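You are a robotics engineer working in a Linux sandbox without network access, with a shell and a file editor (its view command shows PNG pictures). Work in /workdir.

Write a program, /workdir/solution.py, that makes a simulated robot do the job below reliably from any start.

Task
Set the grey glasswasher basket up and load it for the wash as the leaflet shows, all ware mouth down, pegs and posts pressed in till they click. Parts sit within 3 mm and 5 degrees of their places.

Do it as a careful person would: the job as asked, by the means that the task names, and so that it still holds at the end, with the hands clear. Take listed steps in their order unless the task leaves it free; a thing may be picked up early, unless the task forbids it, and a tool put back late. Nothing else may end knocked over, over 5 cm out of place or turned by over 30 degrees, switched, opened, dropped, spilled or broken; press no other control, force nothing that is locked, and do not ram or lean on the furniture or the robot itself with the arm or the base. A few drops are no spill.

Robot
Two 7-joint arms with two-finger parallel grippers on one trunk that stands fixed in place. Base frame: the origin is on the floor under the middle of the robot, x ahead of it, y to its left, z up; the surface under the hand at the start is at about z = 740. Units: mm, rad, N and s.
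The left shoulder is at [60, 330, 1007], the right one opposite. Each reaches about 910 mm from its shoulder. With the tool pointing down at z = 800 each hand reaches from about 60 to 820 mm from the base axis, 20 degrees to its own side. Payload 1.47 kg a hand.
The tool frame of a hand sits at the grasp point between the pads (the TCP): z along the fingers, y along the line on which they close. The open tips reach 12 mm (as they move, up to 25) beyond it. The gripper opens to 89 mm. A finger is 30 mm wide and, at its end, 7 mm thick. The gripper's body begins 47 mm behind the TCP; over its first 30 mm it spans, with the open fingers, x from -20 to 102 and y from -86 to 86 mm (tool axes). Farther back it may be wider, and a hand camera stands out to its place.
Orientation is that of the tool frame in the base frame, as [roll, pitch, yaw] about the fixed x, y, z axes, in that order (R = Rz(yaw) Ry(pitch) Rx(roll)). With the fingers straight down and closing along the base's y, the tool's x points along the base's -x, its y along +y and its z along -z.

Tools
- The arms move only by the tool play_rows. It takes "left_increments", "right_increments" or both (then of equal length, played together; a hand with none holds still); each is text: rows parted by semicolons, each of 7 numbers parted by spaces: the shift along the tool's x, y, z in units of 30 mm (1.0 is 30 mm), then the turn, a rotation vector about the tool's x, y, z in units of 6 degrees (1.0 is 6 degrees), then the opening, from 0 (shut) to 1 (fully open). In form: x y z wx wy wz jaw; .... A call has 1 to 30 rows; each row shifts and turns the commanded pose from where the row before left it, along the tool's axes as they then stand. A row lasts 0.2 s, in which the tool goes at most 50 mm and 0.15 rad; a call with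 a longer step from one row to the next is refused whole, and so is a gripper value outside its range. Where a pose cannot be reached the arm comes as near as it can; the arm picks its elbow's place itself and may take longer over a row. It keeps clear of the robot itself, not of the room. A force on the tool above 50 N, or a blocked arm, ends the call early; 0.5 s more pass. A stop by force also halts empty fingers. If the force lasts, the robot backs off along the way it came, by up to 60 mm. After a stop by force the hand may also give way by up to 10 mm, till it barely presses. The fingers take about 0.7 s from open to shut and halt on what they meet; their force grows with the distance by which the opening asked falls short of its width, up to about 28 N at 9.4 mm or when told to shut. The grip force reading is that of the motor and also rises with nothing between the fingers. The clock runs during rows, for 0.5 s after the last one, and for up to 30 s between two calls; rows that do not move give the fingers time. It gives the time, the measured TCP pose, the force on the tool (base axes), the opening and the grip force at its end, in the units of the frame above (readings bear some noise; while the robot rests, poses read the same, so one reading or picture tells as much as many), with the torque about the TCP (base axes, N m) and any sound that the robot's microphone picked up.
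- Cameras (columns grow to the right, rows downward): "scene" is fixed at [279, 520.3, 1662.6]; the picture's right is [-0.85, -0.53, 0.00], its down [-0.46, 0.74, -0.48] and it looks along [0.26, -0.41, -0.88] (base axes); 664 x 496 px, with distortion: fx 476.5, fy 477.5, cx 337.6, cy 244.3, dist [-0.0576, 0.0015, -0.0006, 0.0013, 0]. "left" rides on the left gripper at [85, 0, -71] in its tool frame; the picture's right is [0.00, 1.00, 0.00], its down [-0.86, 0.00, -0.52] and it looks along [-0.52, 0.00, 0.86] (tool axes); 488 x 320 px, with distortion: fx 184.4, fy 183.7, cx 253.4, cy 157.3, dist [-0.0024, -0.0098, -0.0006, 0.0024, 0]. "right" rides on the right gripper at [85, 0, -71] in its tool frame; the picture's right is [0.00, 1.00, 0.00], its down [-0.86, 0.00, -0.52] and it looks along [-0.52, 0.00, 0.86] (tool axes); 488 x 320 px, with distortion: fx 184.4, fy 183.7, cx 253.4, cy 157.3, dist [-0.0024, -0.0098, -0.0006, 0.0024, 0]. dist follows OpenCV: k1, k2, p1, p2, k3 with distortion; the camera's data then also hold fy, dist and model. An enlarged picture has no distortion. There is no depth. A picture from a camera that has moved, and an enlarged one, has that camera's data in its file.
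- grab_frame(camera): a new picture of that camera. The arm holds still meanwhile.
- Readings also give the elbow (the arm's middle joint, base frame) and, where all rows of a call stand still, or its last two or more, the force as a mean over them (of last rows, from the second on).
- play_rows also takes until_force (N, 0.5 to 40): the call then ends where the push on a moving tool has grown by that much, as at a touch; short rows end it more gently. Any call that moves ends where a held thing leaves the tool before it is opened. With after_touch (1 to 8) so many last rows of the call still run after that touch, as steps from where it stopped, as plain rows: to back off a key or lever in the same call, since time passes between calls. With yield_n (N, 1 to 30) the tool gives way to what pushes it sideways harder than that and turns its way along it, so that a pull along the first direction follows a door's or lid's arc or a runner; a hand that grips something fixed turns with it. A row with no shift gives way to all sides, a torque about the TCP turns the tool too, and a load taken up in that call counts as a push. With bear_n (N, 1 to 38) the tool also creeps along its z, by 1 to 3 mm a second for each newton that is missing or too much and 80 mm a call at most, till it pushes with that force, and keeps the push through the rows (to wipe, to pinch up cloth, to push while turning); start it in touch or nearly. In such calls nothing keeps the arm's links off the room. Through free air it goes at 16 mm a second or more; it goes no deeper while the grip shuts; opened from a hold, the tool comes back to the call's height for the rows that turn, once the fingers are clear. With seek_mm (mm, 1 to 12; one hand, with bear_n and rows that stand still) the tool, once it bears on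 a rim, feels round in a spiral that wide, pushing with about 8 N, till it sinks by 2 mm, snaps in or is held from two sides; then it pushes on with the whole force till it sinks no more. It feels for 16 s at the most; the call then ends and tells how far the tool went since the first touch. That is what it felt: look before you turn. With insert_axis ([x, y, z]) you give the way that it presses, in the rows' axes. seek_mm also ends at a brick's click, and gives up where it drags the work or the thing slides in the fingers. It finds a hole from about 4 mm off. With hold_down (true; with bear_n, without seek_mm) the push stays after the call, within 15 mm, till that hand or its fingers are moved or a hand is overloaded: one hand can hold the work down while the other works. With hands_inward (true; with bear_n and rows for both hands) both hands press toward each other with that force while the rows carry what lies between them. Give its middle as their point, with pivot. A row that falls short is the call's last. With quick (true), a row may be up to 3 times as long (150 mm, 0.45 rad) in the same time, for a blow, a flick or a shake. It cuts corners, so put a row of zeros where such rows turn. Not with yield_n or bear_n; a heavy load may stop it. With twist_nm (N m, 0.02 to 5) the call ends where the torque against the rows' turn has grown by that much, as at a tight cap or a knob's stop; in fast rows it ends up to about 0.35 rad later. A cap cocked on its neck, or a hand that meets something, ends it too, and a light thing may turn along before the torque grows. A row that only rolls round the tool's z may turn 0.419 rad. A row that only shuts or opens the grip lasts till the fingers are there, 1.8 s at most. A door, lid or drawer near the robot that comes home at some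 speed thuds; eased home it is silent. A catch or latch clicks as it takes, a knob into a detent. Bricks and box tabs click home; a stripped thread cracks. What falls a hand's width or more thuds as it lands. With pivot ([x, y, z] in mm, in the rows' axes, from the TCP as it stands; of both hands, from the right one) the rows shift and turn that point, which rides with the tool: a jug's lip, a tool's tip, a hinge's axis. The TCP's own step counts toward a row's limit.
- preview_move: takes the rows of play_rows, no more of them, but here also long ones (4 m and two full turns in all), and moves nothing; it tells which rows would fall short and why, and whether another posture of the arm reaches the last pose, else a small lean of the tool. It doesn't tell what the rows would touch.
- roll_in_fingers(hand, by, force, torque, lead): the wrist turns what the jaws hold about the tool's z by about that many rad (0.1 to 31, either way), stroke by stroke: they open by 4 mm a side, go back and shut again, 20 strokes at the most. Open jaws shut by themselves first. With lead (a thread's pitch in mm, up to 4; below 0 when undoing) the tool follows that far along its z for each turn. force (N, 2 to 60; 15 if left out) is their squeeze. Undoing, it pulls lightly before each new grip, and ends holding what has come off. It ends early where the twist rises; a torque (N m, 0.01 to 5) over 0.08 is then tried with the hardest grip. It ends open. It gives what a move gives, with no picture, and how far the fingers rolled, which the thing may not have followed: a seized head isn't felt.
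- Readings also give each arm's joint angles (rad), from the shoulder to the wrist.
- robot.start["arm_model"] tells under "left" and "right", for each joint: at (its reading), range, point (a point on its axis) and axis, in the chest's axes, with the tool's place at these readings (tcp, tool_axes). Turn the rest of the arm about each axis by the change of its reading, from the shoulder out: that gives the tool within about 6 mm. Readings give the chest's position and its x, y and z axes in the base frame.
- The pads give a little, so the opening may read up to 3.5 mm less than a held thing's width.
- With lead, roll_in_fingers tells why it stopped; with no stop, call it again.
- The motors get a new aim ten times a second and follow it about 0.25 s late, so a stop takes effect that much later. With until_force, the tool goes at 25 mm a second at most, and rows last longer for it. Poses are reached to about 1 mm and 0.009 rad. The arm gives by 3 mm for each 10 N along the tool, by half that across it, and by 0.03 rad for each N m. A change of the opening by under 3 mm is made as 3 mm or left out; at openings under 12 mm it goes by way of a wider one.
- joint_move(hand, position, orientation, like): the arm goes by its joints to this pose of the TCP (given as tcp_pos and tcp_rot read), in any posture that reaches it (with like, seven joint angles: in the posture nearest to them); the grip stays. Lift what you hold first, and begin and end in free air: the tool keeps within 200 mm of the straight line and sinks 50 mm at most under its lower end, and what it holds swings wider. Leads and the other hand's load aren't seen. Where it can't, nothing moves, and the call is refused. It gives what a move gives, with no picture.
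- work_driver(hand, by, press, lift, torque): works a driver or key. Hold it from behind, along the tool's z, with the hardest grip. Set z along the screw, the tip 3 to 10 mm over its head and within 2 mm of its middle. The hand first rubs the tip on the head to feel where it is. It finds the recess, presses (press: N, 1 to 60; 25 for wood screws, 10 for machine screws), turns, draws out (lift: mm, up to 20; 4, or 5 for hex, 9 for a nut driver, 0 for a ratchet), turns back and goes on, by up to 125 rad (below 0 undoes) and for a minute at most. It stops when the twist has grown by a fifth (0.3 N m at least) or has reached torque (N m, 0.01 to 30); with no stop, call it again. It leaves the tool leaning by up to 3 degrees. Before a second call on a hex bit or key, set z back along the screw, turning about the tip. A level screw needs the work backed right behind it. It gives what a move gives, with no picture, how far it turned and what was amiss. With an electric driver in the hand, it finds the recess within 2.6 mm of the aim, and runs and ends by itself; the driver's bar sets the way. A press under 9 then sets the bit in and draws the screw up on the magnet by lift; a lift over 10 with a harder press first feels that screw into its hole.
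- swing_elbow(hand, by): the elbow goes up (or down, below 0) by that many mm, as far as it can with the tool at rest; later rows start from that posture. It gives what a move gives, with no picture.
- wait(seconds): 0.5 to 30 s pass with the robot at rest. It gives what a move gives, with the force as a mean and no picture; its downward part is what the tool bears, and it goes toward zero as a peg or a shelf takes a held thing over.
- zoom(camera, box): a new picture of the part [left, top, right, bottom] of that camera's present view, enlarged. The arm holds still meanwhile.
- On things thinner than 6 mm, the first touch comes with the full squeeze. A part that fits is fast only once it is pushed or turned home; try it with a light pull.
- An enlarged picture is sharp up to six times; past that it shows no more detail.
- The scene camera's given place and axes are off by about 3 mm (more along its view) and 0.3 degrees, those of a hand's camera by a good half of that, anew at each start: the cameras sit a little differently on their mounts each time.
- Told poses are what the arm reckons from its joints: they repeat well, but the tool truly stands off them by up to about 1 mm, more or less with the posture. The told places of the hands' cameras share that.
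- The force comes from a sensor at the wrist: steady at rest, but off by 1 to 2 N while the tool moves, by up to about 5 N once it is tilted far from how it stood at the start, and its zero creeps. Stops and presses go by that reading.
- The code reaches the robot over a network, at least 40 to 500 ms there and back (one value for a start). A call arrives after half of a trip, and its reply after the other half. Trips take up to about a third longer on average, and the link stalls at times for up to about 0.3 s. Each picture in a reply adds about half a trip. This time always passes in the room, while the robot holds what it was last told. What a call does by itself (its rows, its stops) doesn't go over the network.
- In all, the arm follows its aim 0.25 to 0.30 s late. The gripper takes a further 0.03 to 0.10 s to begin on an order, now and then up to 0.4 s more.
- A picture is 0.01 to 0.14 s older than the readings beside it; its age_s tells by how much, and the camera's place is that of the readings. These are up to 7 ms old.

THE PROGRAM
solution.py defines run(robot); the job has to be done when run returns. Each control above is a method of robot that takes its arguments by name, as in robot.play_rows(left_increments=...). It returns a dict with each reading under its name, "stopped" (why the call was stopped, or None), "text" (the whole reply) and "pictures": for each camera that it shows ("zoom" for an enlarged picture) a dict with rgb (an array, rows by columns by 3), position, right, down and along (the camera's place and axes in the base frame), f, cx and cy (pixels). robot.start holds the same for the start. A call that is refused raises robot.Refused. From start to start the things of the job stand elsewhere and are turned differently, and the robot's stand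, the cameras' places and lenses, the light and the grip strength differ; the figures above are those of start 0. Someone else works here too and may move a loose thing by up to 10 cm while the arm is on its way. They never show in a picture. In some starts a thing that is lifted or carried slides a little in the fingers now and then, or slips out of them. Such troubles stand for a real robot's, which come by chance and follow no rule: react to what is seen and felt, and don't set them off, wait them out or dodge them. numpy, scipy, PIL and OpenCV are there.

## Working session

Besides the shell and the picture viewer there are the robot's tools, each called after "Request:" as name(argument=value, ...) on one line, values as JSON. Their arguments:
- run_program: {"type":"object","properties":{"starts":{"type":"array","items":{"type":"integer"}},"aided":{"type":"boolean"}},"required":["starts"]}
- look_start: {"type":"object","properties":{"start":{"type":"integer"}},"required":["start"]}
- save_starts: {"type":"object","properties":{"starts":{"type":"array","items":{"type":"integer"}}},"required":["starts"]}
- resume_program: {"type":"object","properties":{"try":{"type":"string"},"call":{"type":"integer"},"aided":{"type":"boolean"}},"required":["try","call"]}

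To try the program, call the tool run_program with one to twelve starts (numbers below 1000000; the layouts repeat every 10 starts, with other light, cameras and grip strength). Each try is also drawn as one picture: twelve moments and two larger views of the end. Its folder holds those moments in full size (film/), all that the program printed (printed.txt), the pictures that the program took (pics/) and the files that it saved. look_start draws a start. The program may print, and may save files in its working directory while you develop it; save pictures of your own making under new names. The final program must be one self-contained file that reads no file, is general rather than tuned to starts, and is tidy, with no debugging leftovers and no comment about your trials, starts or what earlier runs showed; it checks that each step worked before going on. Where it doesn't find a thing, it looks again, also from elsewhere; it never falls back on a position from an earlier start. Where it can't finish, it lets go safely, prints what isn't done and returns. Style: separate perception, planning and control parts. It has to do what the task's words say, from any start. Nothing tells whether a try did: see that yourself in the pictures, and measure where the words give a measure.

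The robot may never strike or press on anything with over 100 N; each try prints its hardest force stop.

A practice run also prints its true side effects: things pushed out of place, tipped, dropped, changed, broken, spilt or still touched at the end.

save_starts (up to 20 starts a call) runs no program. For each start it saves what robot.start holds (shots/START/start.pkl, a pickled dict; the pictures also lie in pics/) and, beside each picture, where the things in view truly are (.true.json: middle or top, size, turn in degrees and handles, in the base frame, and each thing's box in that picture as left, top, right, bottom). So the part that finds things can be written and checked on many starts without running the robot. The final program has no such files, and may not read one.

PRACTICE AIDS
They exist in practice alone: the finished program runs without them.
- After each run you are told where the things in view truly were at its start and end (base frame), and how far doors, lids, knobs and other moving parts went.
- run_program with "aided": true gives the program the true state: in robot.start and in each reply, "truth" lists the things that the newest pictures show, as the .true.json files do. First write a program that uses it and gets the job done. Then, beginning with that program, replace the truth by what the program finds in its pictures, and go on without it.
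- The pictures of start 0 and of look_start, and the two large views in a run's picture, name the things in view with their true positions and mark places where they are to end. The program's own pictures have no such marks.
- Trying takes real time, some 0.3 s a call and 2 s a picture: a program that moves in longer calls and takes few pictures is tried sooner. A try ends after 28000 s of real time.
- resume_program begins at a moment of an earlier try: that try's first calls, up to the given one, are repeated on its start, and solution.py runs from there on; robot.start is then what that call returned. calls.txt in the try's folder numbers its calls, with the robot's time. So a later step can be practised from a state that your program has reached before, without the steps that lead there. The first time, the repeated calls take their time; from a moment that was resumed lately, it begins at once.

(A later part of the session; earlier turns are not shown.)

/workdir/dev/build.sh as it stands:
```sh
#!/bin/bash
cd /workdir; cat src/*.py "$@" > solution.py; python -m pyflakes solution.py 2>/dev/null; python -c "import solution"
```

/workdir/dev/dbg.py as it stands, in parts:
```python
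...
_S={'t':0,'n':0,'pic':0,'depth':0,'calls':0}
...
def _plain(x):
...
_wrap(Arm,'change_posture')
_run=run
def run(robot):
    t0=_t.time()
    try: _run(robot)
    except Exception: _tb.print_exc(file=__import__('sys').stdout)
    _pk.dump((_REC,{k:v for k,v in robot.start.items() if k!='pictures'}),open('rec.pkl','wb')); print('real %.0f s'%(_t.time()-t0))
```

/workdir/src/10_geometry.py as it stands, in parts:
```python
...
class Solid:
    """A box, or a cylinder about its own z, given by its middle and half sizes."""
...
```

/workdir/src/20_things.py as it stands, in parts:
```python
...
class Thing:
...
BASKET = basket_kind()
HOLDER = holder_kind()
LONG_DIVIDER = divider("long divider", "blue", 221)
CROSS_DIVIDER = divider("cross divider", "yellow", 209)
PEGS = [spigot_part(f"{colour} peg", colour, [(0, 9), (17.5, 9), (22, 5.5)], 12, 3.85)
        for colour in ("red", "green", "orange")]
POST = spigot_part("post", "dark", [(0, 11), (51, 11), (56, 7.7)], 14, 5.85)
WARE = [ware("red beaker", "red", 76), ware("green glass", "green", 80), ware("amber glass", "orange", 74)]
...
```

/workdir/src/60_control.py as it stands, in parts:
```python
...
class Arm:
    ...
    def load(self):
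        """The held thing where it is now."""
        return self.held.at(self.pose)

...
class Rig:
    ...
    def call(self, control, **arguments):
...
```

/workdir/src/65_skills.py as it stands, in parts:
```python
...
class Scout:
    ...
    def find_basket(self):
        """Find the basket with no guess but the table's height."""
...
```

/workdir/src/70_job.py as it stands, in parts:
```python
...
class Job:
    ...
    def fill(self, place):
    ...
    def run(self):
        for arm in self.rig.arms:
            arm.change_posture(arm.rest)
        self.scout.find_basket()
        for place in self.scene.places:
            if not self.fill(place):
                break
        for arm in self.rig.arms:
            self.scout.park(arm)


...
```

```bash
cd /workdir && cut -c1-190 runs/012_start7/printed.txt | grep -v "register\|support" | head -90
```

```text
[    3 #1]  change_posture  right -> None  (4s)
[    7 #2]  change_posture  left -> None  (4s)
[   11 #4]  measure_mount r0 -> [-0.84  0.49  0.5 ]  
[   11 #5]  fit r1 [v2] -> <basket [606.3   0.5 790.9] ax[-0.  0.  1.] yaw0.1 s0.91>  
[   20 #9]  fit r2 [v3 v4] -> <basket [606.3   0.3 790.2] ax[-0.  0.  1.] yaw0.1 s0.92>  
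[   20 #9]  > pick far long divider
[   20 #9]   > survey long divider 0
[   23 #11]    measure_mount r3 -> [-0.37  0.48 -0.02]  
[   31 #15]    measure_mount r4 -> [ 1.74 -0.79  0.48]  
[   35 #18]    measure_mount r5 -> [ 0.22  0.05 -0.35]  
[   38 #21]    measure_mount r6 -> [ 0.65 -0.22  0.03]  
[   42 #24]    measure_mount r7 -> [-0.17 -0.45 -0.21]  
[   48 #27]    change_posture  right -> None  (2s)
[   52 #29]    measure_mount r8 -> [-0.3  -0.11  0.09]  
[   52 #30]    find_dividers r9 long divider [v6 v8 v10 v12 v14 v16] [-559.75 -124.75] -> [<long divider [ 637.  -283.1  793.2] ax[-0.  0.  1.] yaw89.7 s0.89> <long divider [ 586.6 -282.9  7
[   52 #30]    find_dividers r10 cross divider [v6 v8 v10 v12 v14 v16] [-559.75 -124.75] -> [<cross divider [ 687.9 -283.2  793.5] ax[0.01 0.   1.  ] yaw89.8 s0.70> <cross divider [ 735.7 -2
[   52 #30]    find_leaflet r11 [v6 v8 v10 v12 v14 v16] [ 736.27 1006.27] [-449.75  350.25] -> [.]  
[   52 #30]    find_clutter r12 [v6 v8 v10 v12 v14 v16] [-679.75 -459.75] -> [. . . . . . . . .]  
[   52 #30]    holder_under r13 [v6 v8 v10 v12 v14 v16] -> <holder [ 586.4 -283.1  747.3] ax[ 0. -0.  1.] yaw-0.1 s0.53>  
[   52 #30]   > inspect <long divider [ 637.  -283.1  793.2] ax[-0.  0.  1.] yaw89.7 s0.89>
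[   70 #35]    fit r14 [v17 v18] -> <long divider [ 635.4 -283.8  794.6] ax[-0.01 -0.    1.  ] yaw89.8 s0.98>  
[   70 #35]   plan_pick r15 far long divider -> [0.33 <G p[0.  0.  4.6] z[ 0. -0. -1.] w3.0/19.0 c0.14>]  (3s)
[   70 #35]   plan_pick r16 far long divider -> [8.23 <G p[70.3  3.9 12.1] z[-0.41 -0.16 -0.9 ] w3.0/19.0 c7.21>]  (3s)
[   83 #38]   fit r17 [v17 v18 v19] -> <long divider [ 635.5 -283.9  794.8] ax[-0.01 -0.    1.  ] yaw89.7 s0.98>  
[   91 #42]   feel  right [  0.16   0.04 -30.  ] 4 -> 29.90 of 30.0 f4 F=[-0.2  0.1 -0.1] q=[-0.38  0.63  0.53  1.76 -0.4   0.85 -1.23] (3s)
[   93 #43]   grip  right -> None w=2.9 F=[-0.5  0.3  0.2] (2s)
[   95 #44]   feel  right [ 0.  0. 24.] 4 -> 24.00 of 24.0 f20 F=[-0.1  0.1 -0.2] q=[-0.39  0.58  0.54  1.76 -0.38  0.89 -1.24] (3s)
[   95 #44]  plan_place r19 far long divider -> [0.14 <T [641.2   0.2 798.2] z[ 0.01 -0.   -1.  ] x[-0.  1. -0.]>]  
[   95 #44]  > seat right far long divider <T [641.2   0.2 798.2] z[ 0.01 -0.   -1.  ] x[-0.  1. -0.]>
[  104 #48]   find_in_hand r22 [v20 v21] -> <long divider [642.1   1.4 857.1] ax[0.02 0.   1.  ] yaw89.9 s0.97>  
[  107 #52]   find_in_hand r25 [v22 v23] -> <long divider [641.    0.4 844.7] ax[-0.02 -0.    1.  ] yaw89.8 s1.00>  
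[  112 #57]   find_in_hand r28 [v24 v25] -> <long divider [640.3   0.1 844. ] ax[-0.    0.01  1.  ] yaw90.0 s0.98>  
[  116 #62]   find_in_hand r31 [v26 v27] -> <long divider [641.2   0.7 843.7] ax[ 0. -0.  1.] yaw90.1 s0.99>  
[  123 #63]   feel  right [ -0.   -0.  -52.5] 5 -> 49.40 of 52.5 f5 F=[-0.8 -0.2  3.8] q=[ 0.18  0.95  0.54  1.23 -0.49  1.09 -0.82] (17s)
[  126 #67]   fit r34 [v28 v29] -> <long divider [641.1   0.2 794.2] ax[-0.    0.01  1.  ] yaw90.1 s0.93>  
[  126 #67]   judge  far long divider [v28 v29] -> None <long divider [34.8 -0.1  4.1] ax[-0.    0.01  1.  ] yaw90.0 s0.93> ERR [-0.18 -0.12  0.06] 
[  126 #67]  > pick near long divider
[  126 #67]   > inspect <long divider [ 586.6 -282.9  793.6] ax[-0. -0.  1.] yaw89.9 s0.89>
[  138 #72]    fit r35 [v30 v31] -> <long divider [ 585.8 -284.   794.9] ax[ 0. -0.  1.] yaw89.7 s0.98>  
[  138 #72]   plan_pick r36 near long divider -> [0.33 <G p[0.  0.  4.6] z[ 0. -0. -1.] w3.0/19.0 c0.14>]  (4s)
[  138 #72]   plan_pick r37 near long divider -> [2.14 <G p[70.3 -0.   2.5] z[-0.41  0.   -0.91] w3.0/19.0 c1.62>]  (4s)
[  150 #75]   fit r38 [v30 v31 v32] -> <long divider [ 585.7 -283.9  794.9] ax[0. 0. 1.] yaw89.7 s0.99>  
[  157 #78]   feel  right [ -0.    -0.06 -30.  ] 4 -> 30.30 of 30.0 f4 F=[-0.2  0.4  0.3] q=[-0.55  0.54  0.69  1.98 -0.47  0.8  -1.15] (3s)
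[  159 #79]   grip  right -> None w=2.9 F=[-0.6  0.3  0.7] (3s)
[  161 #80]   feel  right [ 0.  0. 24.] 4 -> 23.90 of 24.0 f20 F=[ 0.1  0.8 -0.1] q=[-0.57  0.49  0.72  1.97 -0.43  0.84 -1.18] (5s)
[  161 #80]  plan_place r40 near long divider -> [0.14 <T [571.7   0.3 799. ] z[-0.  0. -1.] x[0. 1. 0.]>]  
[  161 #80]  > seat right near long divider <T [571.7   0.3 799. ] z[-0.  0. -1.] x[0. 1. 0.]>
[  173 #84]   find_in_hand r43 [v33 v34] -> <long divider [571.4   1.4 856.3] ax[-0.01 -0.    1.  ] yaw89.7 s0.87>  
[  176 #88]   find_in_hand r46 [v35 v36] -> <long divider [571.1  -0.2 843.6] ax[-0.  0.  1.] yaw90.3 s0.85>  
[  183 #89]   feel  right [ -0.    -0.   -52.45] 5 -> 49.60 of 52.4 f5 F=[-1.  -0.4  4.4] q=[ 0.02  0.81  0.71  1.57 -0.59  1.   -0.66] (10s)
[  187 #93]   fit r49 [v37 v38] -> <long divider [570.6   3.9 792.6] ax[-0.02  0.01  1.  ] yaw89.9 s0.88>  
[  187 #93]   judge  near long divider [v37 v38] -> None <long divider [-35.6   3.8   2.4] ax[-0.02  0.01  1.  ] yaw89.8 s0.88> ERR [-0.62  3.76 -1.61] 
[  187 #93]  > pick left cross divider
[  187 #93]   > inspect <cross divider [ 687.9 -283.2  793.5] ax[0.01 0.   1.  ] yaw89.8 s0.70>
[  202 #98]    fit r50 [v39 v40] -> <cross divider [ 685.4 -283.9  795.1] ax[ 0. -0.  1.] yaw89.7 s0.89>  
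[  202 #98]   plan_pick r51 left cross divider -> [0.20 <G p[0.  0.  4.6] z[ 0. -0. -1.] w3.0/19.0 c0.01>]  (2s)
[  202 #98]   plan_pick r52 left cross divider -> [inf None]  (2s)
[  211 #101]   fit r53 [v39 v40 v41] -> <cross divider [ 685.5 -284.   795.3] ax[ 0.01 -0.    1.  ] yaw89.7 s0.92>  
[  218 #104]   feel  right [ -0.16   0.05 -30.  ] 4 -> 30.00 of 30.0 f4 F=[0.3 0.2 0.3] q=[-0.39  0.84  0.64  1.47 -0.54  1.02 -1.19] (3s)
[  220 #105]   grip  right -> None w=2.9 F=[1.  0.2 0.1] (2s)
[  222 #106]   feel  right [ 0.  0. 24.] 4 -> 24.60 of 24.0 f20 F=[ 0.2  0.6 -0.2] q=[-0.4   0.8   0.65  1.46 -0.52  1.07 -1.2 ] (4s)
[  222 #106]  plan_place r55 left cross divider -> [0.01 <T [606.7  37.6 798.7] z[ 0.  0. -1.] x[1. 0. 0.]>]  
[  222 #106]  > seat right left cross divider <T [606.7  37.6 798.7] z[ 0.  0. -1.] x[1. 0. 0.]>
[  231 #110]   find_in_hand r58 [v42 v43] -> <cross divider [605.3  38.3 859. ] ax[0.   0.01 1.  ] yaw0.4 s0.95>  
[  235 #115]   find_in_hand r61 [v44 v45] -> <cross divider [606.4  36.3 847.7] ax[-0.  0.  1.] yaw-0.1 s0.94>  
[  239 #120]   find_in_hand r64 [v46 v47] -> <cross divider [605.7  37.2 847.4] ax[-0.  0.  1.] yaw0.3 s0.96>  
[  247 #121]   feel  right [ -0.    -0.   -56.17] 5 -> 53.80 of 56.2 f5 F=[ 0.5 -1.   0.4] q=[ 0.3   0.87  0.43  1.31 -0.38  1.03  0.78] (12s)
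[  250 #125]   fit r67 [v48 v49] -> <cross divider [607.   37.8 794.3] ax[0.   0.01 1.  ] yaw0.0 s0.90>  
[  250 #125]   judge  left cross divider [v48 v49] -> None <cross divider [ 0.8 37.5  4.1] ax[0.   0.01 1.  ] yaw-0.1 s0.90> ERR [0.8  0.55 0.14] 
[  250 #125]  > pick right cross divider
[  250 #125]   > inspect <cross divider [ 735.7 -283.4  794.3] ax[ 0. -0.  1.] yaw89.3 s0.50>
[  262 #130]    fit r68 [v50 v51] -> <cross divider [ 735.1 -284.5  794.5] ax[-0.  0.  1.] yaw89.7 s0.94>  
[  262 #130]   plan_pick r69 right cross divider -> [0.20 <G p[0.  0.  4.6] z[ 0. -0. -1.] w3.0/19.0 c0.01>]  (2s)
[  262 #130]   plan_pick r70 right cross divider -> [inf None]  (2s)
[  270 #133]   fit r71 [v50 v51 v52] -> <cross divider [ 735.1 -284.3  794.8] ax[-0.  0.  1.] yaw89.7 s0.94>  
[  278 #137]   feel  right [  0.04  -0.06 -30.  ] 4 -> 29.60 of 30.0 f4 F=[0.7 0.4 0.1] q=[-0.28  1.01  0.61  1.14 -0.56  1.15 -1.24] (3s)
[  280 #138]   grip  right -> None w=2.9 F=[0.4 0.3 0.5] (3s)
[  282 #139]   feel  right [ 0.  0. 24.] 4 -> 24.10 of 24.0 f20 F=[ 0.2  0.3 -0.2] q=[-0.28  0.98  0.62  1.13 -0.55  1.19 -1.25] (3s)
[  282 #139]  plan_place r73 right cross divider -> [0.01 <T [606.1 -36.4 798.4] z[-0.  0. -1.] x[ 1.    0.01 -0.  ]>]  
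[  282 #139]  > seat right right cross divider <T [606.1 -36.4 798.4] z[-0.  0. -1.] x[ 1.    0.01 -0.  ]>
[  291 #143]   find_in_hand r76 [v53 v54] -> <cross divider [605.7 -35.7 858. ] ax[-0.    0.01  1.  ] yaw0.6 s0.95>  
[  295 #148]   find_in_hand r79 [v55 v56] -> <cross divider [606.3 -36.7 848.2] ax[-0.  0.  1.] yaw0.1 s0.96>  
[  299 #149]     ~ play_rows stopped in row 10 (right hand): the force on the tool changed by as much as was asked; the commanded pose now lies on the row's line, as far along as the tool go
[  299 #149]   feel  right [ -0.    -0.   -56.98] 5 -> 16.10 of 57.0 f5 F=[ 0.3  0.7 -0.3] q=[ 0.14  0.68  0.45  1.52 -0.31  1.    0.67] (4s)
[  310 #151]   feel  right [ -0.    -0.   -43.88] 1 -> 38.80 of 43.9 f15 F=[-3.3 -3.6  9.4] q=[ 0.16  0.74  0.42  1.54 -0.34  0.93  0.68] (18s)
[  314 #155]   fit r82 [v57 v58] -> <cross divider [607.2 -36.  794.6] ax[0.   0.01 1.  ] yaw-0.0 s0.84>  
[  314 #155]   judge  right cross divider [v57 v58] -> None <cross divider [  0.8 -36.2   4.5] ax[0.   0.01 1.  ] yaw-0.1 s0.84> ERR [0.82 0.78 0.46] 
real 434 s
```

View /workdir/runs/012_start7/film.png

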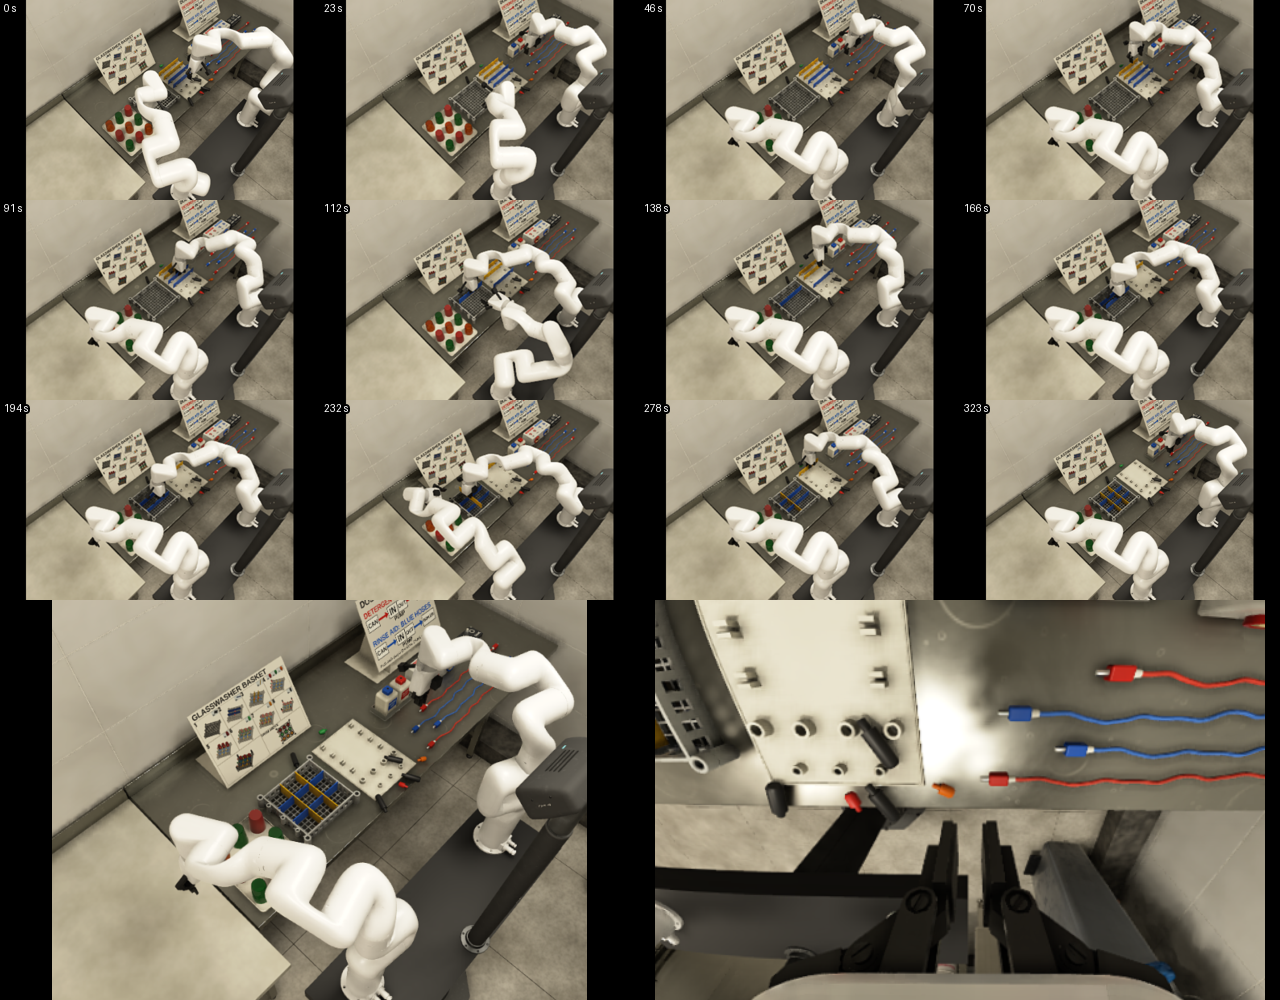

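```bash
cd /workdir && python - <<'E'
s=open('dev/dbg.py').read()
s=s.replace("_run=run\n",'''_KINDS={k.name:k for k in [BASKET,HOLDER,LONG_DIVIDER,CROSS_DIVIDER,POST]+PEGS+WARE}
def _un(x):
    if isinstance(x,list): return [_un(y) for y in x]
    if isinstance(x,tuple):
        if x[0]=='T': return Thing(_KINDS[x[1]],x[2],x[3])
        if x[0]=='S': return Solid(*x[1:])
    return x
_STATES={}
_adv=Job.advance
def _a(self,place):
    _STATES[_S['calls']]=(_plain(self.scene),[(a.aim,a.jaw,_plain(a.held),a.gains,list(a.mount_errors)) for a in self.rig.arms],dict((k,v) for k,v in self.rig.readings.items() if k not in('pictures','truth')))
    _pk.dump(_STATES,open('states.pkl','wb'))
    return _adv(self,place)
Job.advance=_a
def _resume(robot,run_name,call):
    root='/workdir/runs/%s/'%run_name; now=robot.start
    robot.start=_pk.load(open(root+'start.pkl','rb')); _pk.dump(robot.start,open('start.pkl','wb'))
    job=Job(robot); sc,arms,readings=_pk.load(open(root+'states.pkl','rb'))[call]
    job.rig.readings.update(readings); job.rig.readings.update(now); _S['calls']=call
    s=job.scene; s.basket,s.holder,s.fixtures,s.loose=map(_un,sc[1:5])
    for p,t in zip(s.places,sc[5]): p.thing=_un(t)
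    for a,(aim,jaw,held,gains,me) in zip(job.rig.arms,arms): a.aim,a.jaw,a.held,a.gains,a.mount_errors=aim,jaw,_un(held),gains,me
    job.rig.call('wait',seconds=0.5); job.work()
_run=run
''')
s=s.replace("    try: _run(robot)\n","    _pk.dump(robot.start,open('start.pkl','wb'))\n    try: _resume(robot,*RESUME) if 'RESUME' in globals() else _run(robot)\n")
open('dev/dbg.py','w').write(s)
s=open('src/70_job.py').read()
s=s.replace('''        self.scout.find_basket()
        for place in self.scene.places:
            if not self.fill(place):''','''        self.scout.find_basket()
        self.work()

    def work(self):
        for place in self.scene.places:
            if not place.thing and not self.fill(place):''')
open('src/70_job.py','w').write(s)
E
cat > dev/lim.py <<'E'
_lp=leaflet_places
def leaflet_places(): return _lp()[:8]
E
dev/build.sh dev/lim.py dev/dbg.py
```

```text
(no output)
```

Request:
run_program(starts=[3,4,5,9])

```text
start 3: the program ran to its end; ended at 610 s after 308 calls; force stops 0; side effects: gr mark2 is still touched; picture: runs/013_start3/film.png
truly, at the start (base frame, mm): long divider middle [585.0, -283.0, 771.0], turned -90.0 degrees; cross divider middle [685.0, -283.0, 771.0], turned -90.0 degrees; long divider middle [635.0, -283.0, 771.0], turned -90.0 degrees; cross divider middle [735.0, -283.0, 771.0], turned -90.0 degrees; amber water glass middle [577.0, 284.0, 781.0], turned 92.0 degrees; amber water glass middle [482.0, 200.0, 781.0], turned 92.0 degrees; amber water glass middle [672.0, 367.0, 781.0], turned 92.0 degrees; green water glass middle [476.0, 360.0, 784.0], turned 92.0 degrees; green water glass middle [580.0, 204.0, 784.0], turned 92.0 degrees; green water glass middle [675.0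, 287.0, 784.0], turned 92.0 degrees; red coffee beaker middle [479.0, 280.0, 782.0], turned 92.0 degrees; red coffee beaker middle [574.0, 364.0, 782.0], turned 92.0 degrees; red coffee beaker middle [677.0, 207.0, 782.0], turned 92.0 degrees; stacking post middle [496.0, -180.0, 759.0], turned -25.0 degrees; stacking post middle [497.0, -462.0, 751.0], turned -54.0 degrees; stacking post middle [434.0, -151.0, 751.0], turned -136.0 degrees
truly, at the end (base frame, mm): long divider middle [569.0, 1.0, 771.0], turned -90.0 degrees; cross divider middle [605.0, 37.0, 771.0], turned 180.0 degrees; long divider middle [640.0, 1.0, 771.0], turned -90.0 degrees; cross divider middle [605.0, -36.0, 771.0], turned 180.0 degrees; amber water glass middle [577.0, 284.0, 781.0], turned 92.0 degrees; amber water glass middle [482.0, 200.0, 781.0], turned 92.0 degrees; amber water glass middle [672.0, 367.0, 781.0], turned 92.0 degrees; green water glass middle [476.0, 360.0, 784.0], turned 92.0 degrees; green water glass middle [580.0, 204.0, 784.0], turned 92.0 degrees; green water glass middle [675.0, 287.0, 784.0], turned 92.0 degrees; red coffee beaker middle [574.0, 364.0, 782.0], turned 92.0 degrees; red coffee beaker middle [677.0, 207.0, 782.0], turned 92.0 degrees; stacking post middle [496.0, -180.0, 759.0], turned -25.0 degrees; stacking post middle [495.0, -464.0, 751.0], turned -144.0 degrees; stacking post middle [434.0, -151.0, 751.0], turned -136.0 degrees; stacking post middle [804.0, -329.0, 751.0], turned -172.0 degrees
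]   register r149 -> True  
[  561 #280]   register r150 -> True  
[  561 #280]   find_in_hand r151 [v97 v98] -> <red peg [675.2 123.9 810.7] ax[-0.   -0.01  1.  ] yaw165.0 s0.97>  
[  564 #281]     ~ play_rows stopped in row 9 (left hand): the force on the tool changed by as much as was asked; the commanded pose now lies on the row's line, as far along as the tool got
[  564 #281]   feel  left [ -0.    -0.   -23.43] 5 -> 11.90 of 23.4 f5 F=[ 0.9  0.1 -0.9] q=[ 0.4   0.76 -0.11  1.36  0.08  1.03  0.02] (4s)
red peg: the red peg did not go in
[  564 #282]  plan_place r152 red peg -> [0.00 <T [674.5 124.4 820. ] z[ 0.   -0.01 -1.  ] x[ 0.97 -0.26  0.01]>]  
[  564 #282]  > seat left red peg <T [674.5 124.4 820. ] z[ 0.   -0.01 -1.  ] x[ 0.97 -0.26  0.01]>
[  575 #287]   register r153 -> True  
[  575 #287]   register r154 -> True  
[  575 #287]   find_in_hand r155 [v99 v100] -> <red peg [674.7 125.1 823. ] ax[0.01 0.   1.  ] yaw165.1 s0.97>  
[  578 #292]   register r156 -> True  
[  578 #292]   register r157 -> True  
[  578 #292]   find_in_hand r158 [v101 v102] -> <red peg [675.7 124.3 810.7] ax[-0.01 -0.02  1.  ] yaw165.0 s0.97>  
[  581 #293]     ~ play_rows stopped in row 9 (left hand): the force on the tool changed by as much as was asked; the commanded pose now lies on the row's line, as far along as the tool got
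[  581 #293]   feel  left [ -0.    -0.   -23.44] 5 -> 11.20 of 23.4 f5 F=[ 0.5  0.4 -0.2] q=[ 0.4   0.74 -0.11  1.38  0.07  1.    0.02] (5s)
red peg: the red peg did not go in
[  582 #294]  plan_place r159 red peg -> [0.00 <T [674.2 124.9 819.7] z[ 0.01 -0.01 -1.  ] x[ 0.97 -0.26  0.02]>]  
[  582 #294]  > seat left red peg <T [674.2 124.9 819.7] z[ 0.01 -0.01 -1.  ] x[ 0.97 -0.26  0.02]>
[  594 #299]   register r160 -> True  
[  594 #299]   register r161 -> True  
[  594 #299]   find_in_hand r162 [v103 v104] -> <red peg [674.7 124.8 822.1] ax[-0.    0.01  1.  ] yaw165.0 s0.97>  
[  597 #304]   register r163 -> True  
[  597 #304]   register r164 -> True  
[  597 #304]   find_in_hand r165 [v105 v106] -> <red peg [674.8 123.7 810.7] ax[ 0.01 -0.01  1.  ] yaw164.9 s0.98>  
[  599 #305]     ~ play_rows stopped in row 9 (left hand): the force on the tool changed by as much as was asked; the commanded pose now lies on the row's line, as far along as the tool got
[  599 #305]   feel  left [ -0.    -0.   -23.44] 5 -> 11.80 of 23.4 f5 F=[ 1.   0.5 -0.2] q=[ 0.39  0.74 -0.1   1.38  0.08  1.01  0.02] (4s)
red peg: the red peg did not go in
real 1134 s

start 4: the program ran to its end; ended at 584 s after 215 calls; force stops 0; side effects: none; picture: runs/013_start4/film.png
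truly, at the start (base frame, mm): long divider middle [579.0, -272.0, 771.0], turned -88.0 degrees; cross divider middle [679.0, -269.0, 771.0], turned -88.0 degrees; long divider middle [629.0, -271.0, 771.0], turned -88.0 degrees; cross divider middle [729.0, -267.0, 771.0], turned -88.0 degrees; amber water glass middle [579.0, 277.0, 781.0], turned 87.0 degrees; amber water glass middle [476.0, 202.0, 781.0], turned 87.0 degrees; amber water glass middle [681.0, 351.0, 781.0], turned 87.0 degrees; green water glass middle [486.0, 362.0, 784.0], turned 87.0 degrees; green water glass middle [574.0, 197.0, 784.0], turned 87.0 degrees; green water glass middle [677.0, 271.0, 784.0], turned 87.0 degrees; red coffee beaker middle [481.0, 282.0, 782.0], turned 87.0 degrees; red coffee beaker middle [583.0, 357.0, 782.0], turned 87.0 degrees; red coffee beaker middle [672.0, 191.0, 782.0], turned 87.0 degrees; stacking post middle [779.0, -9.0, 751.0], turned 119.0 degrees; stacking post middle [549.0, -279.0, 759.0], turned 1.0 degrees; stacking post middle [443.0, -342.0, 759.0], turned -128.0 degrees
truly, at the end (base frame, mm): long divider middle [571.0, 1.0, 771.0], turned -90.0 degrees; cross divider middle [606.0, 38.0, 771.0], turned -180.0 degrees; long divider middle [641.0, 1.0, 771.0], turned -90.0 degrees; cross divider middle [606.0, -36.0, 771.0], turned -180.0 degrees; amber water glass middle [579.0, 277.0, 781.0], turned 87.0 degrees; amber water glass middle [476.0, 202.0, 781.0], turned 87.0 degrees; amber water glass middle [681.0, 351.0, 781.0], turned 87.0 degrees; green water glass middle [486.0, 362.0, 784.0], turned 87.0 degrees; green water glass middle [574.0, 197.0, 784.0], turned 87.0 degrees; green water glass middle [677.0, 271.0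, 784.0], turned 87.0 degrees; red coffee beaker middle [481.0, 282.0, 782.0], turned 87.0 degrees; red coffee beaker middle [583.0, 357.0, 782.0], turned 87.0 degrees; red coffee beaker middle [672.0, 191.0, 782.0], turned 87.0 degrees; stacking post middle [779.0, -9.0, 751.0], turned 119.0 degrees; stacking post middle [553.0, -279.0, 759.0], turned 0.0 degrees; stacking post middle [443.0, -342.0, 759.0], turned -130.0 degrees
[ 455.7 -500.4  754.7] ax[ 0.12 -0.93 -0.34] yaw6.6 s0.63>]  (3s)
[  514 #201]    find_round r131 green peg [v80 v81] [-516.03 -406.03] 3 -> []  
[  514 #201]    find_round r132 orange peg [v80 v81] [-516.03 -406.03] 3 -> []  
[  514 #201]    find_round r133 post [v80 v81] [-516.03 -406.03] 3 -> []  (3s)
[  514 #201]   plan_pick r134 red peg -> [inf None]  (4s)
[  514 #201]   plan_pick r135 red peg -> [inf None]  
red peg: the red peg lies where it can't be taken
[  514 #201]  > pick red peg
[  514 #201]   > inspect <red peg [ 504.8 -459.4  748.9] ax[ 0.99 -0.15  0.  ] yaw81.5 s0.50>
[  533 #205]    find_round r136 red peg [v82 v83] [-516.01 -406.01] 3 -> [<red peg [ 504.7 -459.4  748.9] ax[ 0.99 -0.15 -0.01] yaw81.4 s1.00> <red peg [ 454.2 -502.2  753.2] ax[ 0.14 -0.93 -0.33] yaw7.8 s0.65>]  (3s)
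[  533 #205]    find_round r137 green peg [v82 v83] [-516.01 -406.01] 3 -> []  
[  533 #205]    find_round r138 orange peg [v82 v83] [-516.01 -406.01] 3 -> []  
[  533 #205]    find_round r139 post [v82 v83] [-516.01 -406.01] 3 -> []  (3s)
[  533 #205]   plan_pick r140 red peg -> [inf None]  (3s)
[  533 #205]   plan_pick r141 red peg -> [inf None]  
red peg: the red peg lies where it can't be taken
[  533 #205]  > pick red peg
[  533 #205]   > inspect <red peg [ 454.2 -502.2  753.2] ax[ 0.14 -0.93 -0.33] yaw7.8 s0.65>
[  551 #209]    find_round r142 red peg [v84 v85] [-567.47 -457.47] 3 -> [<red peg [ 454.9 -502.7  740. ] ax[-0.03 -0.73  0.69] yaw-4.8 s0.53>]  (3s)
[  551 #209]    find_round r143 green peg [v84 v85] [-567.47 -457.47] 3 -> []  
[  551 #209]    find_round r144 orange peg [v84 v85] [-567.47 -457.47] 3 -> []  
[  551 #209]    find_round r145 post [v84 v85] [-567.47 -457.47] 3 -> []  (4s)
[  551 #209]   > inspect <red peg [ 504.7 -459.4  748.9] ax[ 0.99 -0.15 -0.01] yaw81.4 s0.50>
[  565 #213]    find_round r146 red peg [v86 v87] [-516.09 -406.09] 3 -> [<red peg [ 504.6 -459.5  748.8] ax[ 0.99 -0.15 -0.01] yaw81.5 s0.93> <red peg [ 453.6 -500.6  751.2] ax[ 0.86 -0.4   0.32] yaw53.6 s0.61>]  (4s)
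[  565 #213]    find_round r147 green peg [v86 v87] [-516.09 -406.09] 3 -> []  
[  565 #213]    find_round r148 orange peg [v86 v87] [-516.09 -406.09] 3 -> []  
[  565 #213]    find_round r149 post [v86 v87] [-516.09 -406.09] 3 -> []  (3s)
[  565 #213]   plan_pick r150 red peg -> [inf None]  (4s)
[  565 #213]   plan_pick r151 red peg -> [inf None]  
red peg: the red peg lies where it can't be taken
[  584 #215]  change_posture  right -> None  (3s)
real 1034 s

start 5: the program ran to its end; ended at 752 s after 337 calls; force stops 0; side effects: gr mark1 is still touched; picture: runs/013_start5/film.png
truly, at the start (base frame, mm): 
truly, at the end (base frame, mm): 
n row 9 (left hand): the force on the tool changed by as much as was asked; the commanded pose now lies on the row's line, as far along as the tool got
[  700 #307]   feel  left [ -0.    -0.   -22.55] 5 -> 10.60 of 22.5 f5 F=[ 0.3 -0.6 -0.6] q=[ 0.13  0.67 -0.06  1.49  0.06  1.09  0.05] (4s)
green peg: the green peg did not go in
[  701 #308]  plan_place r159 green peg -> [0.06 <T [657.7 278.4 819.5] z[-0.06 -0.07 -1.  ] x[ 0.7   0.71 -0.1 ]>]  
[  701 #308]  > seat left green peg <T [657.7 278.4 819.5] z[-0.06 -0.07 -1.  ] x[ 0.7   0.71 -0.1 ]>
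[  716 #313]   register r160 -> True  
[  716 #313]   register r161 -> True  
[  716 #313]   find_in_hand r162 [v110 v111] -> <green peg [655.4 275.4 821.8] ax[-0.   -0.01  1.  ] yaw-15.3 s0.90>  
[  718 #317]   register r163 -> True  
[  718 #317]   register r164 -> True  
[  718 #317]   find_in_hand r165 [v112 v113] -> <green peg [655.9 275.1 809.7] ax[-0.01  0.01  1.  ] yaw-15.2 s0.81>  
[  720 #321]   register r166 -> True  
[  720 #321]   register r167 -> True  
[  720 #321]   find_in_hand r168 [v114 v115] -> <green peg [655.3 274.3 810.6] ax[0.   0.01 1.  ] yaw-15.2 s0.82>  
[  723 #322]     ~ play_rows stopped in row 9 (left hand): the force on the tool changed by as much as was asked; the commanded pose now lies on the row's line, as far along as the tool got
[  723 #322]   feel  left [ -0.    -0.   -23.75] 5 -> 11.70 of 23.8 f5 F=[ 0.2 -0.5 -1.4] q=[ 0.2   0.65 -0.18  1.54  0.2   1.04  0.74] (4s)
green peg: the green peg did not go in
[  724 #323]  plan_place r169 green peg -> [0.06 <T [658.5 277.3 819.5] z[-0.07 -0.06 -1.  ] x[ 0.7   0.71 -0.09]>]  
[  724 #323]  > seat left green peg <T [658.5 277.3 819.5] z[-0.07 -0.06 -1.  ] x[ 0.7   0.71 -0.09]>
[  736 #328]   register r170 -> True  
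[  736 #328]   register r171 -> True  
[  736 #328]   find_in_hand r172 [v116 v117] -> <green peg [655.7 275.6 821.6] ax[-0.02 -0.03  1.  ] yaw-15.1 s0.88>  
[  740 #333]   register r173 -> True  
[  740 #333]   register r174 -> True  
[  740 #333]   find_in_hand r175 [v118 v119] -> <green peg [656.2 273.8 810. ] ax[-0. -0.  1.] yaw-15.2 s0.86>  
[  742 #334]     ~ play_rows stopped in row 9 (left hand): the force on the tool changed by as much as was asked; the commanded pose now lies on the row's line, as far along as the tool got
[  742 #334]   feel  left [ -0.    -0.   -23.13] 5 -> 11.50 of 23.1 f5 F=[ 0.2 -0.7 -2.1] q=[ 0.18  0.66 -0.17  1.51  0.22  1.07  0.72] (5s)
green peg: the green peg did not go in
real 1342 s

start 9: the program ran to its end; ended at 604 s after 273 calls; force stops 0; side effects: gr mark2 is still touched; picture: runs/013_start9/film.png
truly, at the start (base frame, mm): 
truly, at the end (base frame, mm): 
red peg -> [0.01 <T [622.7 122.8 819.7] z[ 0.02  0.02 -1.  ] x[1.   0.   0.02]>]  
[  600 #269]  > seat left red peg <T [622.7 122.8 819.7] z[ 0.02  0.02 -1.  ] x[1.   0.   0.02]>
[  601 #270]     ~ play_rows right hand out of reach, approached as far as the arm can: row 1 (row 1: the arm would meet the other arm; short by 13.0 mm and 0.035 rad)
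red peg: the right hand did not get there
[  601 #270]  plan_place r132 red peg -> [0.01 <T [622.7 122.8 819.7] z[ 0.02  0.02 -1.  ] x[1.   0.   0.02]>]  
[  601 #270]  > seat left red peg <T [622.7 122.8 819.7] z[ 0.02  0.02 -1.  ] x[1.   0.   0.02]>
[  602 #271]     ~ play_rows right hand out of reach, approached as far as the arm can: row 1 (row 1: the arm would meet the other arm; short by 13.0 mm and 0.035 rad)
red peg: the right hand did not get there
[  602 #271]  plan_place r133 red peg -> [0.01 <T [622.7 122.8 819.7] z[ 0.02  0.02 -1.  ] x[1.   0.   0.02]>]  
[  602 #271]  > seat left red peg <T [622.7 122.8 819.7] z[ 0.02  0.02 -1.  ] x[1.   0.   0.02]>
[  603 #272]     ~ play_rows right hand out of reach, approached as far as the arm can: row 1 (row 1: the arm would meet the other arm; short by 13.0 mm and 0.035 rad)
red peg: the right hand did not get there
[  604 #273]    ~ play_rows right hand out of reach, approached as far as the arm can: row 1 (row 1: the arm would meet the other arm; short by 13.0 mm and 0.035 rad)
Traceback (most recent call last):
  File "solution.py", line 2057, in run
    try: _resume(robot,*RESUME) if 'RESUME' in globals() else _run(robot)
                                                              ~~~~^^^^^^^
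  File "solution.py", line 1955, in run
    Job(robot).run()
    ~~~~~~~~~~~~~~^^
  File "solution.py", line 1944, in run
    self.work()
    ~~~~~~~~~^^
  File "solution.py", line 1951, in work
    self.scout.park(arm)
    ~~~~~~~~~~~~~~~^^^^^
  File "solution.py", line 1603, in park
    self.travel(arm, arm.rest)
    ~~~~~~~~~~~^^^^^^^^^^^^^^^
  File "solution.py", line 1598, in travel
    arm.follow(plan_route(arm.chain, arm.reading("joint angles"), arm.aim, goal, arm.opening, arm.held,
    ~~~~~~~~~~^^^^^^^^^^^^^^^^^^^^^^^^^^^^^^^^^^^^^^^^^^^^^^^^^^^^^^^^^^^^^^^^^^^^^^^^^^^^^^^^^^^^^^^^^
  File "solution.py", line 1484, in follow
    raise Trouble(f"the {self.side} hand did not get there")
<run_path>.Trouble: the right hand did not get there
real 1047 s
```

```bash
cd /workdir; cat > dev/show.sh <<'E'
#!/bin/bash
# show.sh run from-pattern lines
cut -c1-${W:-200} /workdir/runs/$1/printed.txt | grep -v "register\|support\|measure_mount\|-> \[\]" | sed 's/stopped in row \([0-9]*\) (\([a-z]*\) hand): the force on the tool changed by as much as was asked.*/touch row \1/; s/  */ /g' | awk -v p="$2" 'f||$0~p{f=1;print}' | head -${3:-60}
E
chmod +x dev/show.sh; dev/show.sh 013_start3 "pick red peg" 48
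```

```text
[ 270 #157] > pick red peg
[ 270 #157] > survey red peg 0
[ 285 #163] change_posture left -> None (3s)
[ 304 #175] change_posture right -> None (4s)
[ 307 #178] fit r86 [v60 v62 v63 v64 v65 v67] -> <holder [ 585.4 -282.5 747.6] ax[0. 0. 1.] yaw0.1 s0.53> 
[ 307 #178] find_round r87 red peg [v60 v62 v63 v64 v65 v67] [-559.39 220.61] 6 -> [<red peg [ 455.7 -511.2 755.7] ax[0.02 0.84 0.54] yaw1.0 s0.85> <red peg [ 479.5 -409.9 748.3] ax[ 0.72 -0.7 
[ 307 #178] find_round r88 green peg [v60 v62 v63 v64 v65 v67] [-559.39 220.61] 6 -> [<green peg [ 447.9 -111.6 749.2] ax[ 0.73 0.68 -0.02] yaw-46.7 s0.78> <green peg [568.1 187.3 748. ] ax[ 0.
[ 307 #178] find_round r89 orange peg [v60 v62 v63 v64 v65 v67] [-559.39 220.61] 6 -> [<orange peg [444.4 -60.4 749.5] ax[ 0.78 0.63 -0. ] yaw-51.3 s0.91> <orange peg [464.4 191. 747.9] ax[ 0.
[ 307 #178] > inspect <red peg [ 455.7 -511.2 755.7] ax[0.02 0.84 0.54] yaw1.0 s0.85>
[ 347 #183] find_round r90 red peg [v68 v69] [-556.99 -446.99] 3 -> [<red peg [ 458.5 -512.8 743.4] ax[-0.22 0.78 0.59] yaw14.2 s0.52>] (3s)
[ 347 #183] find_round r93 post [v68 v69] [-556.99 -446.99] 3 -> [<post [ 479.9 -437. 749.1] ax[ 0.42 -0.81 0.4 ] yaw14.7 s0.66>] (4s)
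[ 347 #183] > inspect <red peg [ 479.5 -409.9 748.3] ax[ 0.72 -0.7 0.03] yaw44.5 s0.82>
[ 364 #187] find_round r94 red peg [v70 v71] [-472.62 -362.62] 3 -> [<red peg [ 479.1 -411.2 749.8] ax[ 0.74 -0.67 0.03] yaw47.7 s0.99>] (3s)
[ 364 #187] find_round r97 post [v70 v71] [-472.62 -362.62] 3 -> [<post [ 487.5 -443.3 754.4] ax[ 0.37 -0.91 -0.2 ] yaw19.8 s0.62>] (7s)
[ 364 #187] plan_pick r98 red peg -> [6.64 <G p[ 0. 22. 20.7] z[-0. -0.97 -0.26] w18.0/31.0 c0.00>] (39s)
[ 364 #187] plan_pick r99 red peg -> [9.08 <G p[ 0. 21.6 -9.5] z[-0. -0.5 0.87] w18.0/24.0 c1.15>] (4s)
[ 401 #190] fit r100 [v70 v71 v72] -> <red peg [ 479.1 -411.1 749.9] ax[ 0.74 -0.67 0.02] yaw47.7 s0.99> 
[ 406 #193] ~ play_rows touch row 9
[ 406 #193] feel right [ -3.98 6.15 -29.09] 4 -> 10.69 of 30.0 f4 F=[ 0. -0.6 0.6] q=[-0.27 0.33 -0.02 2.14 0.22 0.87 0.28] (4s)
red peg: the fingers met something on their way in
[ 407 #194] > pick red peg
[ 407 #194] > inspect <red peg [ 479.1 -411.2 749.8] ax[ 0.74 -0.67 0.03] yaw47.7 s0.99>
[ 414 #198] find_round r102 red peg [v73 v74] [-473.59 -363.59] 3 -> [<red peg [ 480.1 -409.6 749.7] ax[ 0.75 -0.67 -0.03] yaw47.8 s0.97>] (2s)
[ 414 #198] find_round r105 post [v73 v74] [-473.59 -363.59] 3 -> [<post [ 507. -481.1 751.5] ax[-0.59 0.81 0.01] yaw36.2 s0.99>] (3s)
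[ 414 #198] plan_pick r106 red peg -> [8.53 <G p[ 3.8 21.3 -7.5] z[-0.17 -0.98 0. ] w18.0/31.0 c0.65>] (5s)
[ 414 #198] plan_pick r107 red peg -> [10.31 <G p[ 7.4 20.3 -9.5] z[-0.17 -0.47 0.87] w18.0/24.0 c1.15>] 
[ 427 #200] fit r108 [v73 v74 v75] -> <red peg [ 480.2 -409.6 749.8] ax[ 0.75 -0.66 -0.03] yaw48.0 s0.99> 
[ 433 #203] feel right [ 2.15 3.65 -29.7 ] 4 -> 29.26 of 30.0 f4 F=[ 0.3 -0.5 -0.1] q=[-0.07 0.2 -0.14 2.46 0.38 0.46 0.19] (4s)
[ 434 #204] grip right -> None w=17.9 F=[0.6 0. 0.8] (2s)
[ 436 #205] feel right [ 0. 0. 24.] 4 -> 24.10 of 24.0 f20 F=[ 0.4 -0.6 -0.1] q=[-0.05 0.13 -0.17 2.46 0.32 0.53 0.24] (3s)
[ 436 #205] plan_place r110 red peg -> [inf None] 
[ 436 #205] plan_handover r111 red peg -> None 
[ 436 #205] > lay_down right
[ 436 #205] plan_lay_down r112 -> <T [ 696.7 -308. 781. ] z[ 0.03 0.14 -0.99] x[ 0.98 -0.2 0. ]> 
[ 447 #207] ~ play_rows touch row 15
[ 447 #207] feel right [ -0. -0. -32.] 3 -> 25.60 of 32.0 f3 F=[ 0.2 -0.4 0.5] q=[ 0.01 0.77 -0.02 1.49 0.2 0.86 0.07] (6s)
[ 450 #209] > pick red peg
[ 450 #209] > inspect <red peg [ 704.3 -306.4 757.8] ax[ 0.98 -0.2 -0. ] yaw78.4 s1.00>
[ 455 #213] find_round r113 red peg [v76 v77] [-363.58 -253.58] 3 -> [<red peg [ 704.2 -306.7 756.6] ax[ 0.98 -0.2 -0.03] yaw76.2 s0.99>] (3s)
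[ 455 #213] find_round r116 post [v76 v77] [-363.58 -253.58] 3 -> [<post [ 773.2 -341. 734.6] ax[-0.04 0.13 0.99] yaw3.7 s0.64>] (4s)
[ 455 #213] plan_pick r117 red peg -> [1.71 <G p[ 16.3 9.4 -18. ] z[-0.87 -0.5 0. ] w7.7/20.7 c0.15>] (4s)
[ 455 #213] plan_pick r118 red peg -> [inf None] 
[ 466 #216] fit r119 [v76 v77 v78] -> <red peg [ 704.2 -306.8 757.2] ax[ 0.98 -0.2 -0.03] yaw75.8 s0.99> 
[ 472 #220] feel right [ -1. -0.56 -29.98] 4 -> 30.20 of 30.0 f4 F=[ 0.5 -0.2 0.3] q=[ 0.13 0.79 -0.1 1.46 0.06 0.93 0.21] (5s)
[ 474 #221] grip right -> None w=7.6 F=[ 0.4 -0.1 0.5] (2s)
[ 476 #222] feel right [ 0. 0. 24.] 4 -> 24.20 of 24.0 f20 F=[ 0.3 -0.5 0.2] q=[ 0.13 0.74 -0.1 1.45 0.06 0.98 0.22] (4s)
[ 476 #222] plan_place r121 red peg -> [inf None] 
[ 476 #222] plan_handover r122 red peg -> [<T [ 520. -120. 890.3] z[0. 0.77 0.64] x[-0.49 -0.56 0.67]> <G p[-0. -0. 30.1] z[ 0. 0. -1.] w18.0/30.0 c0.00>] (2s)
```

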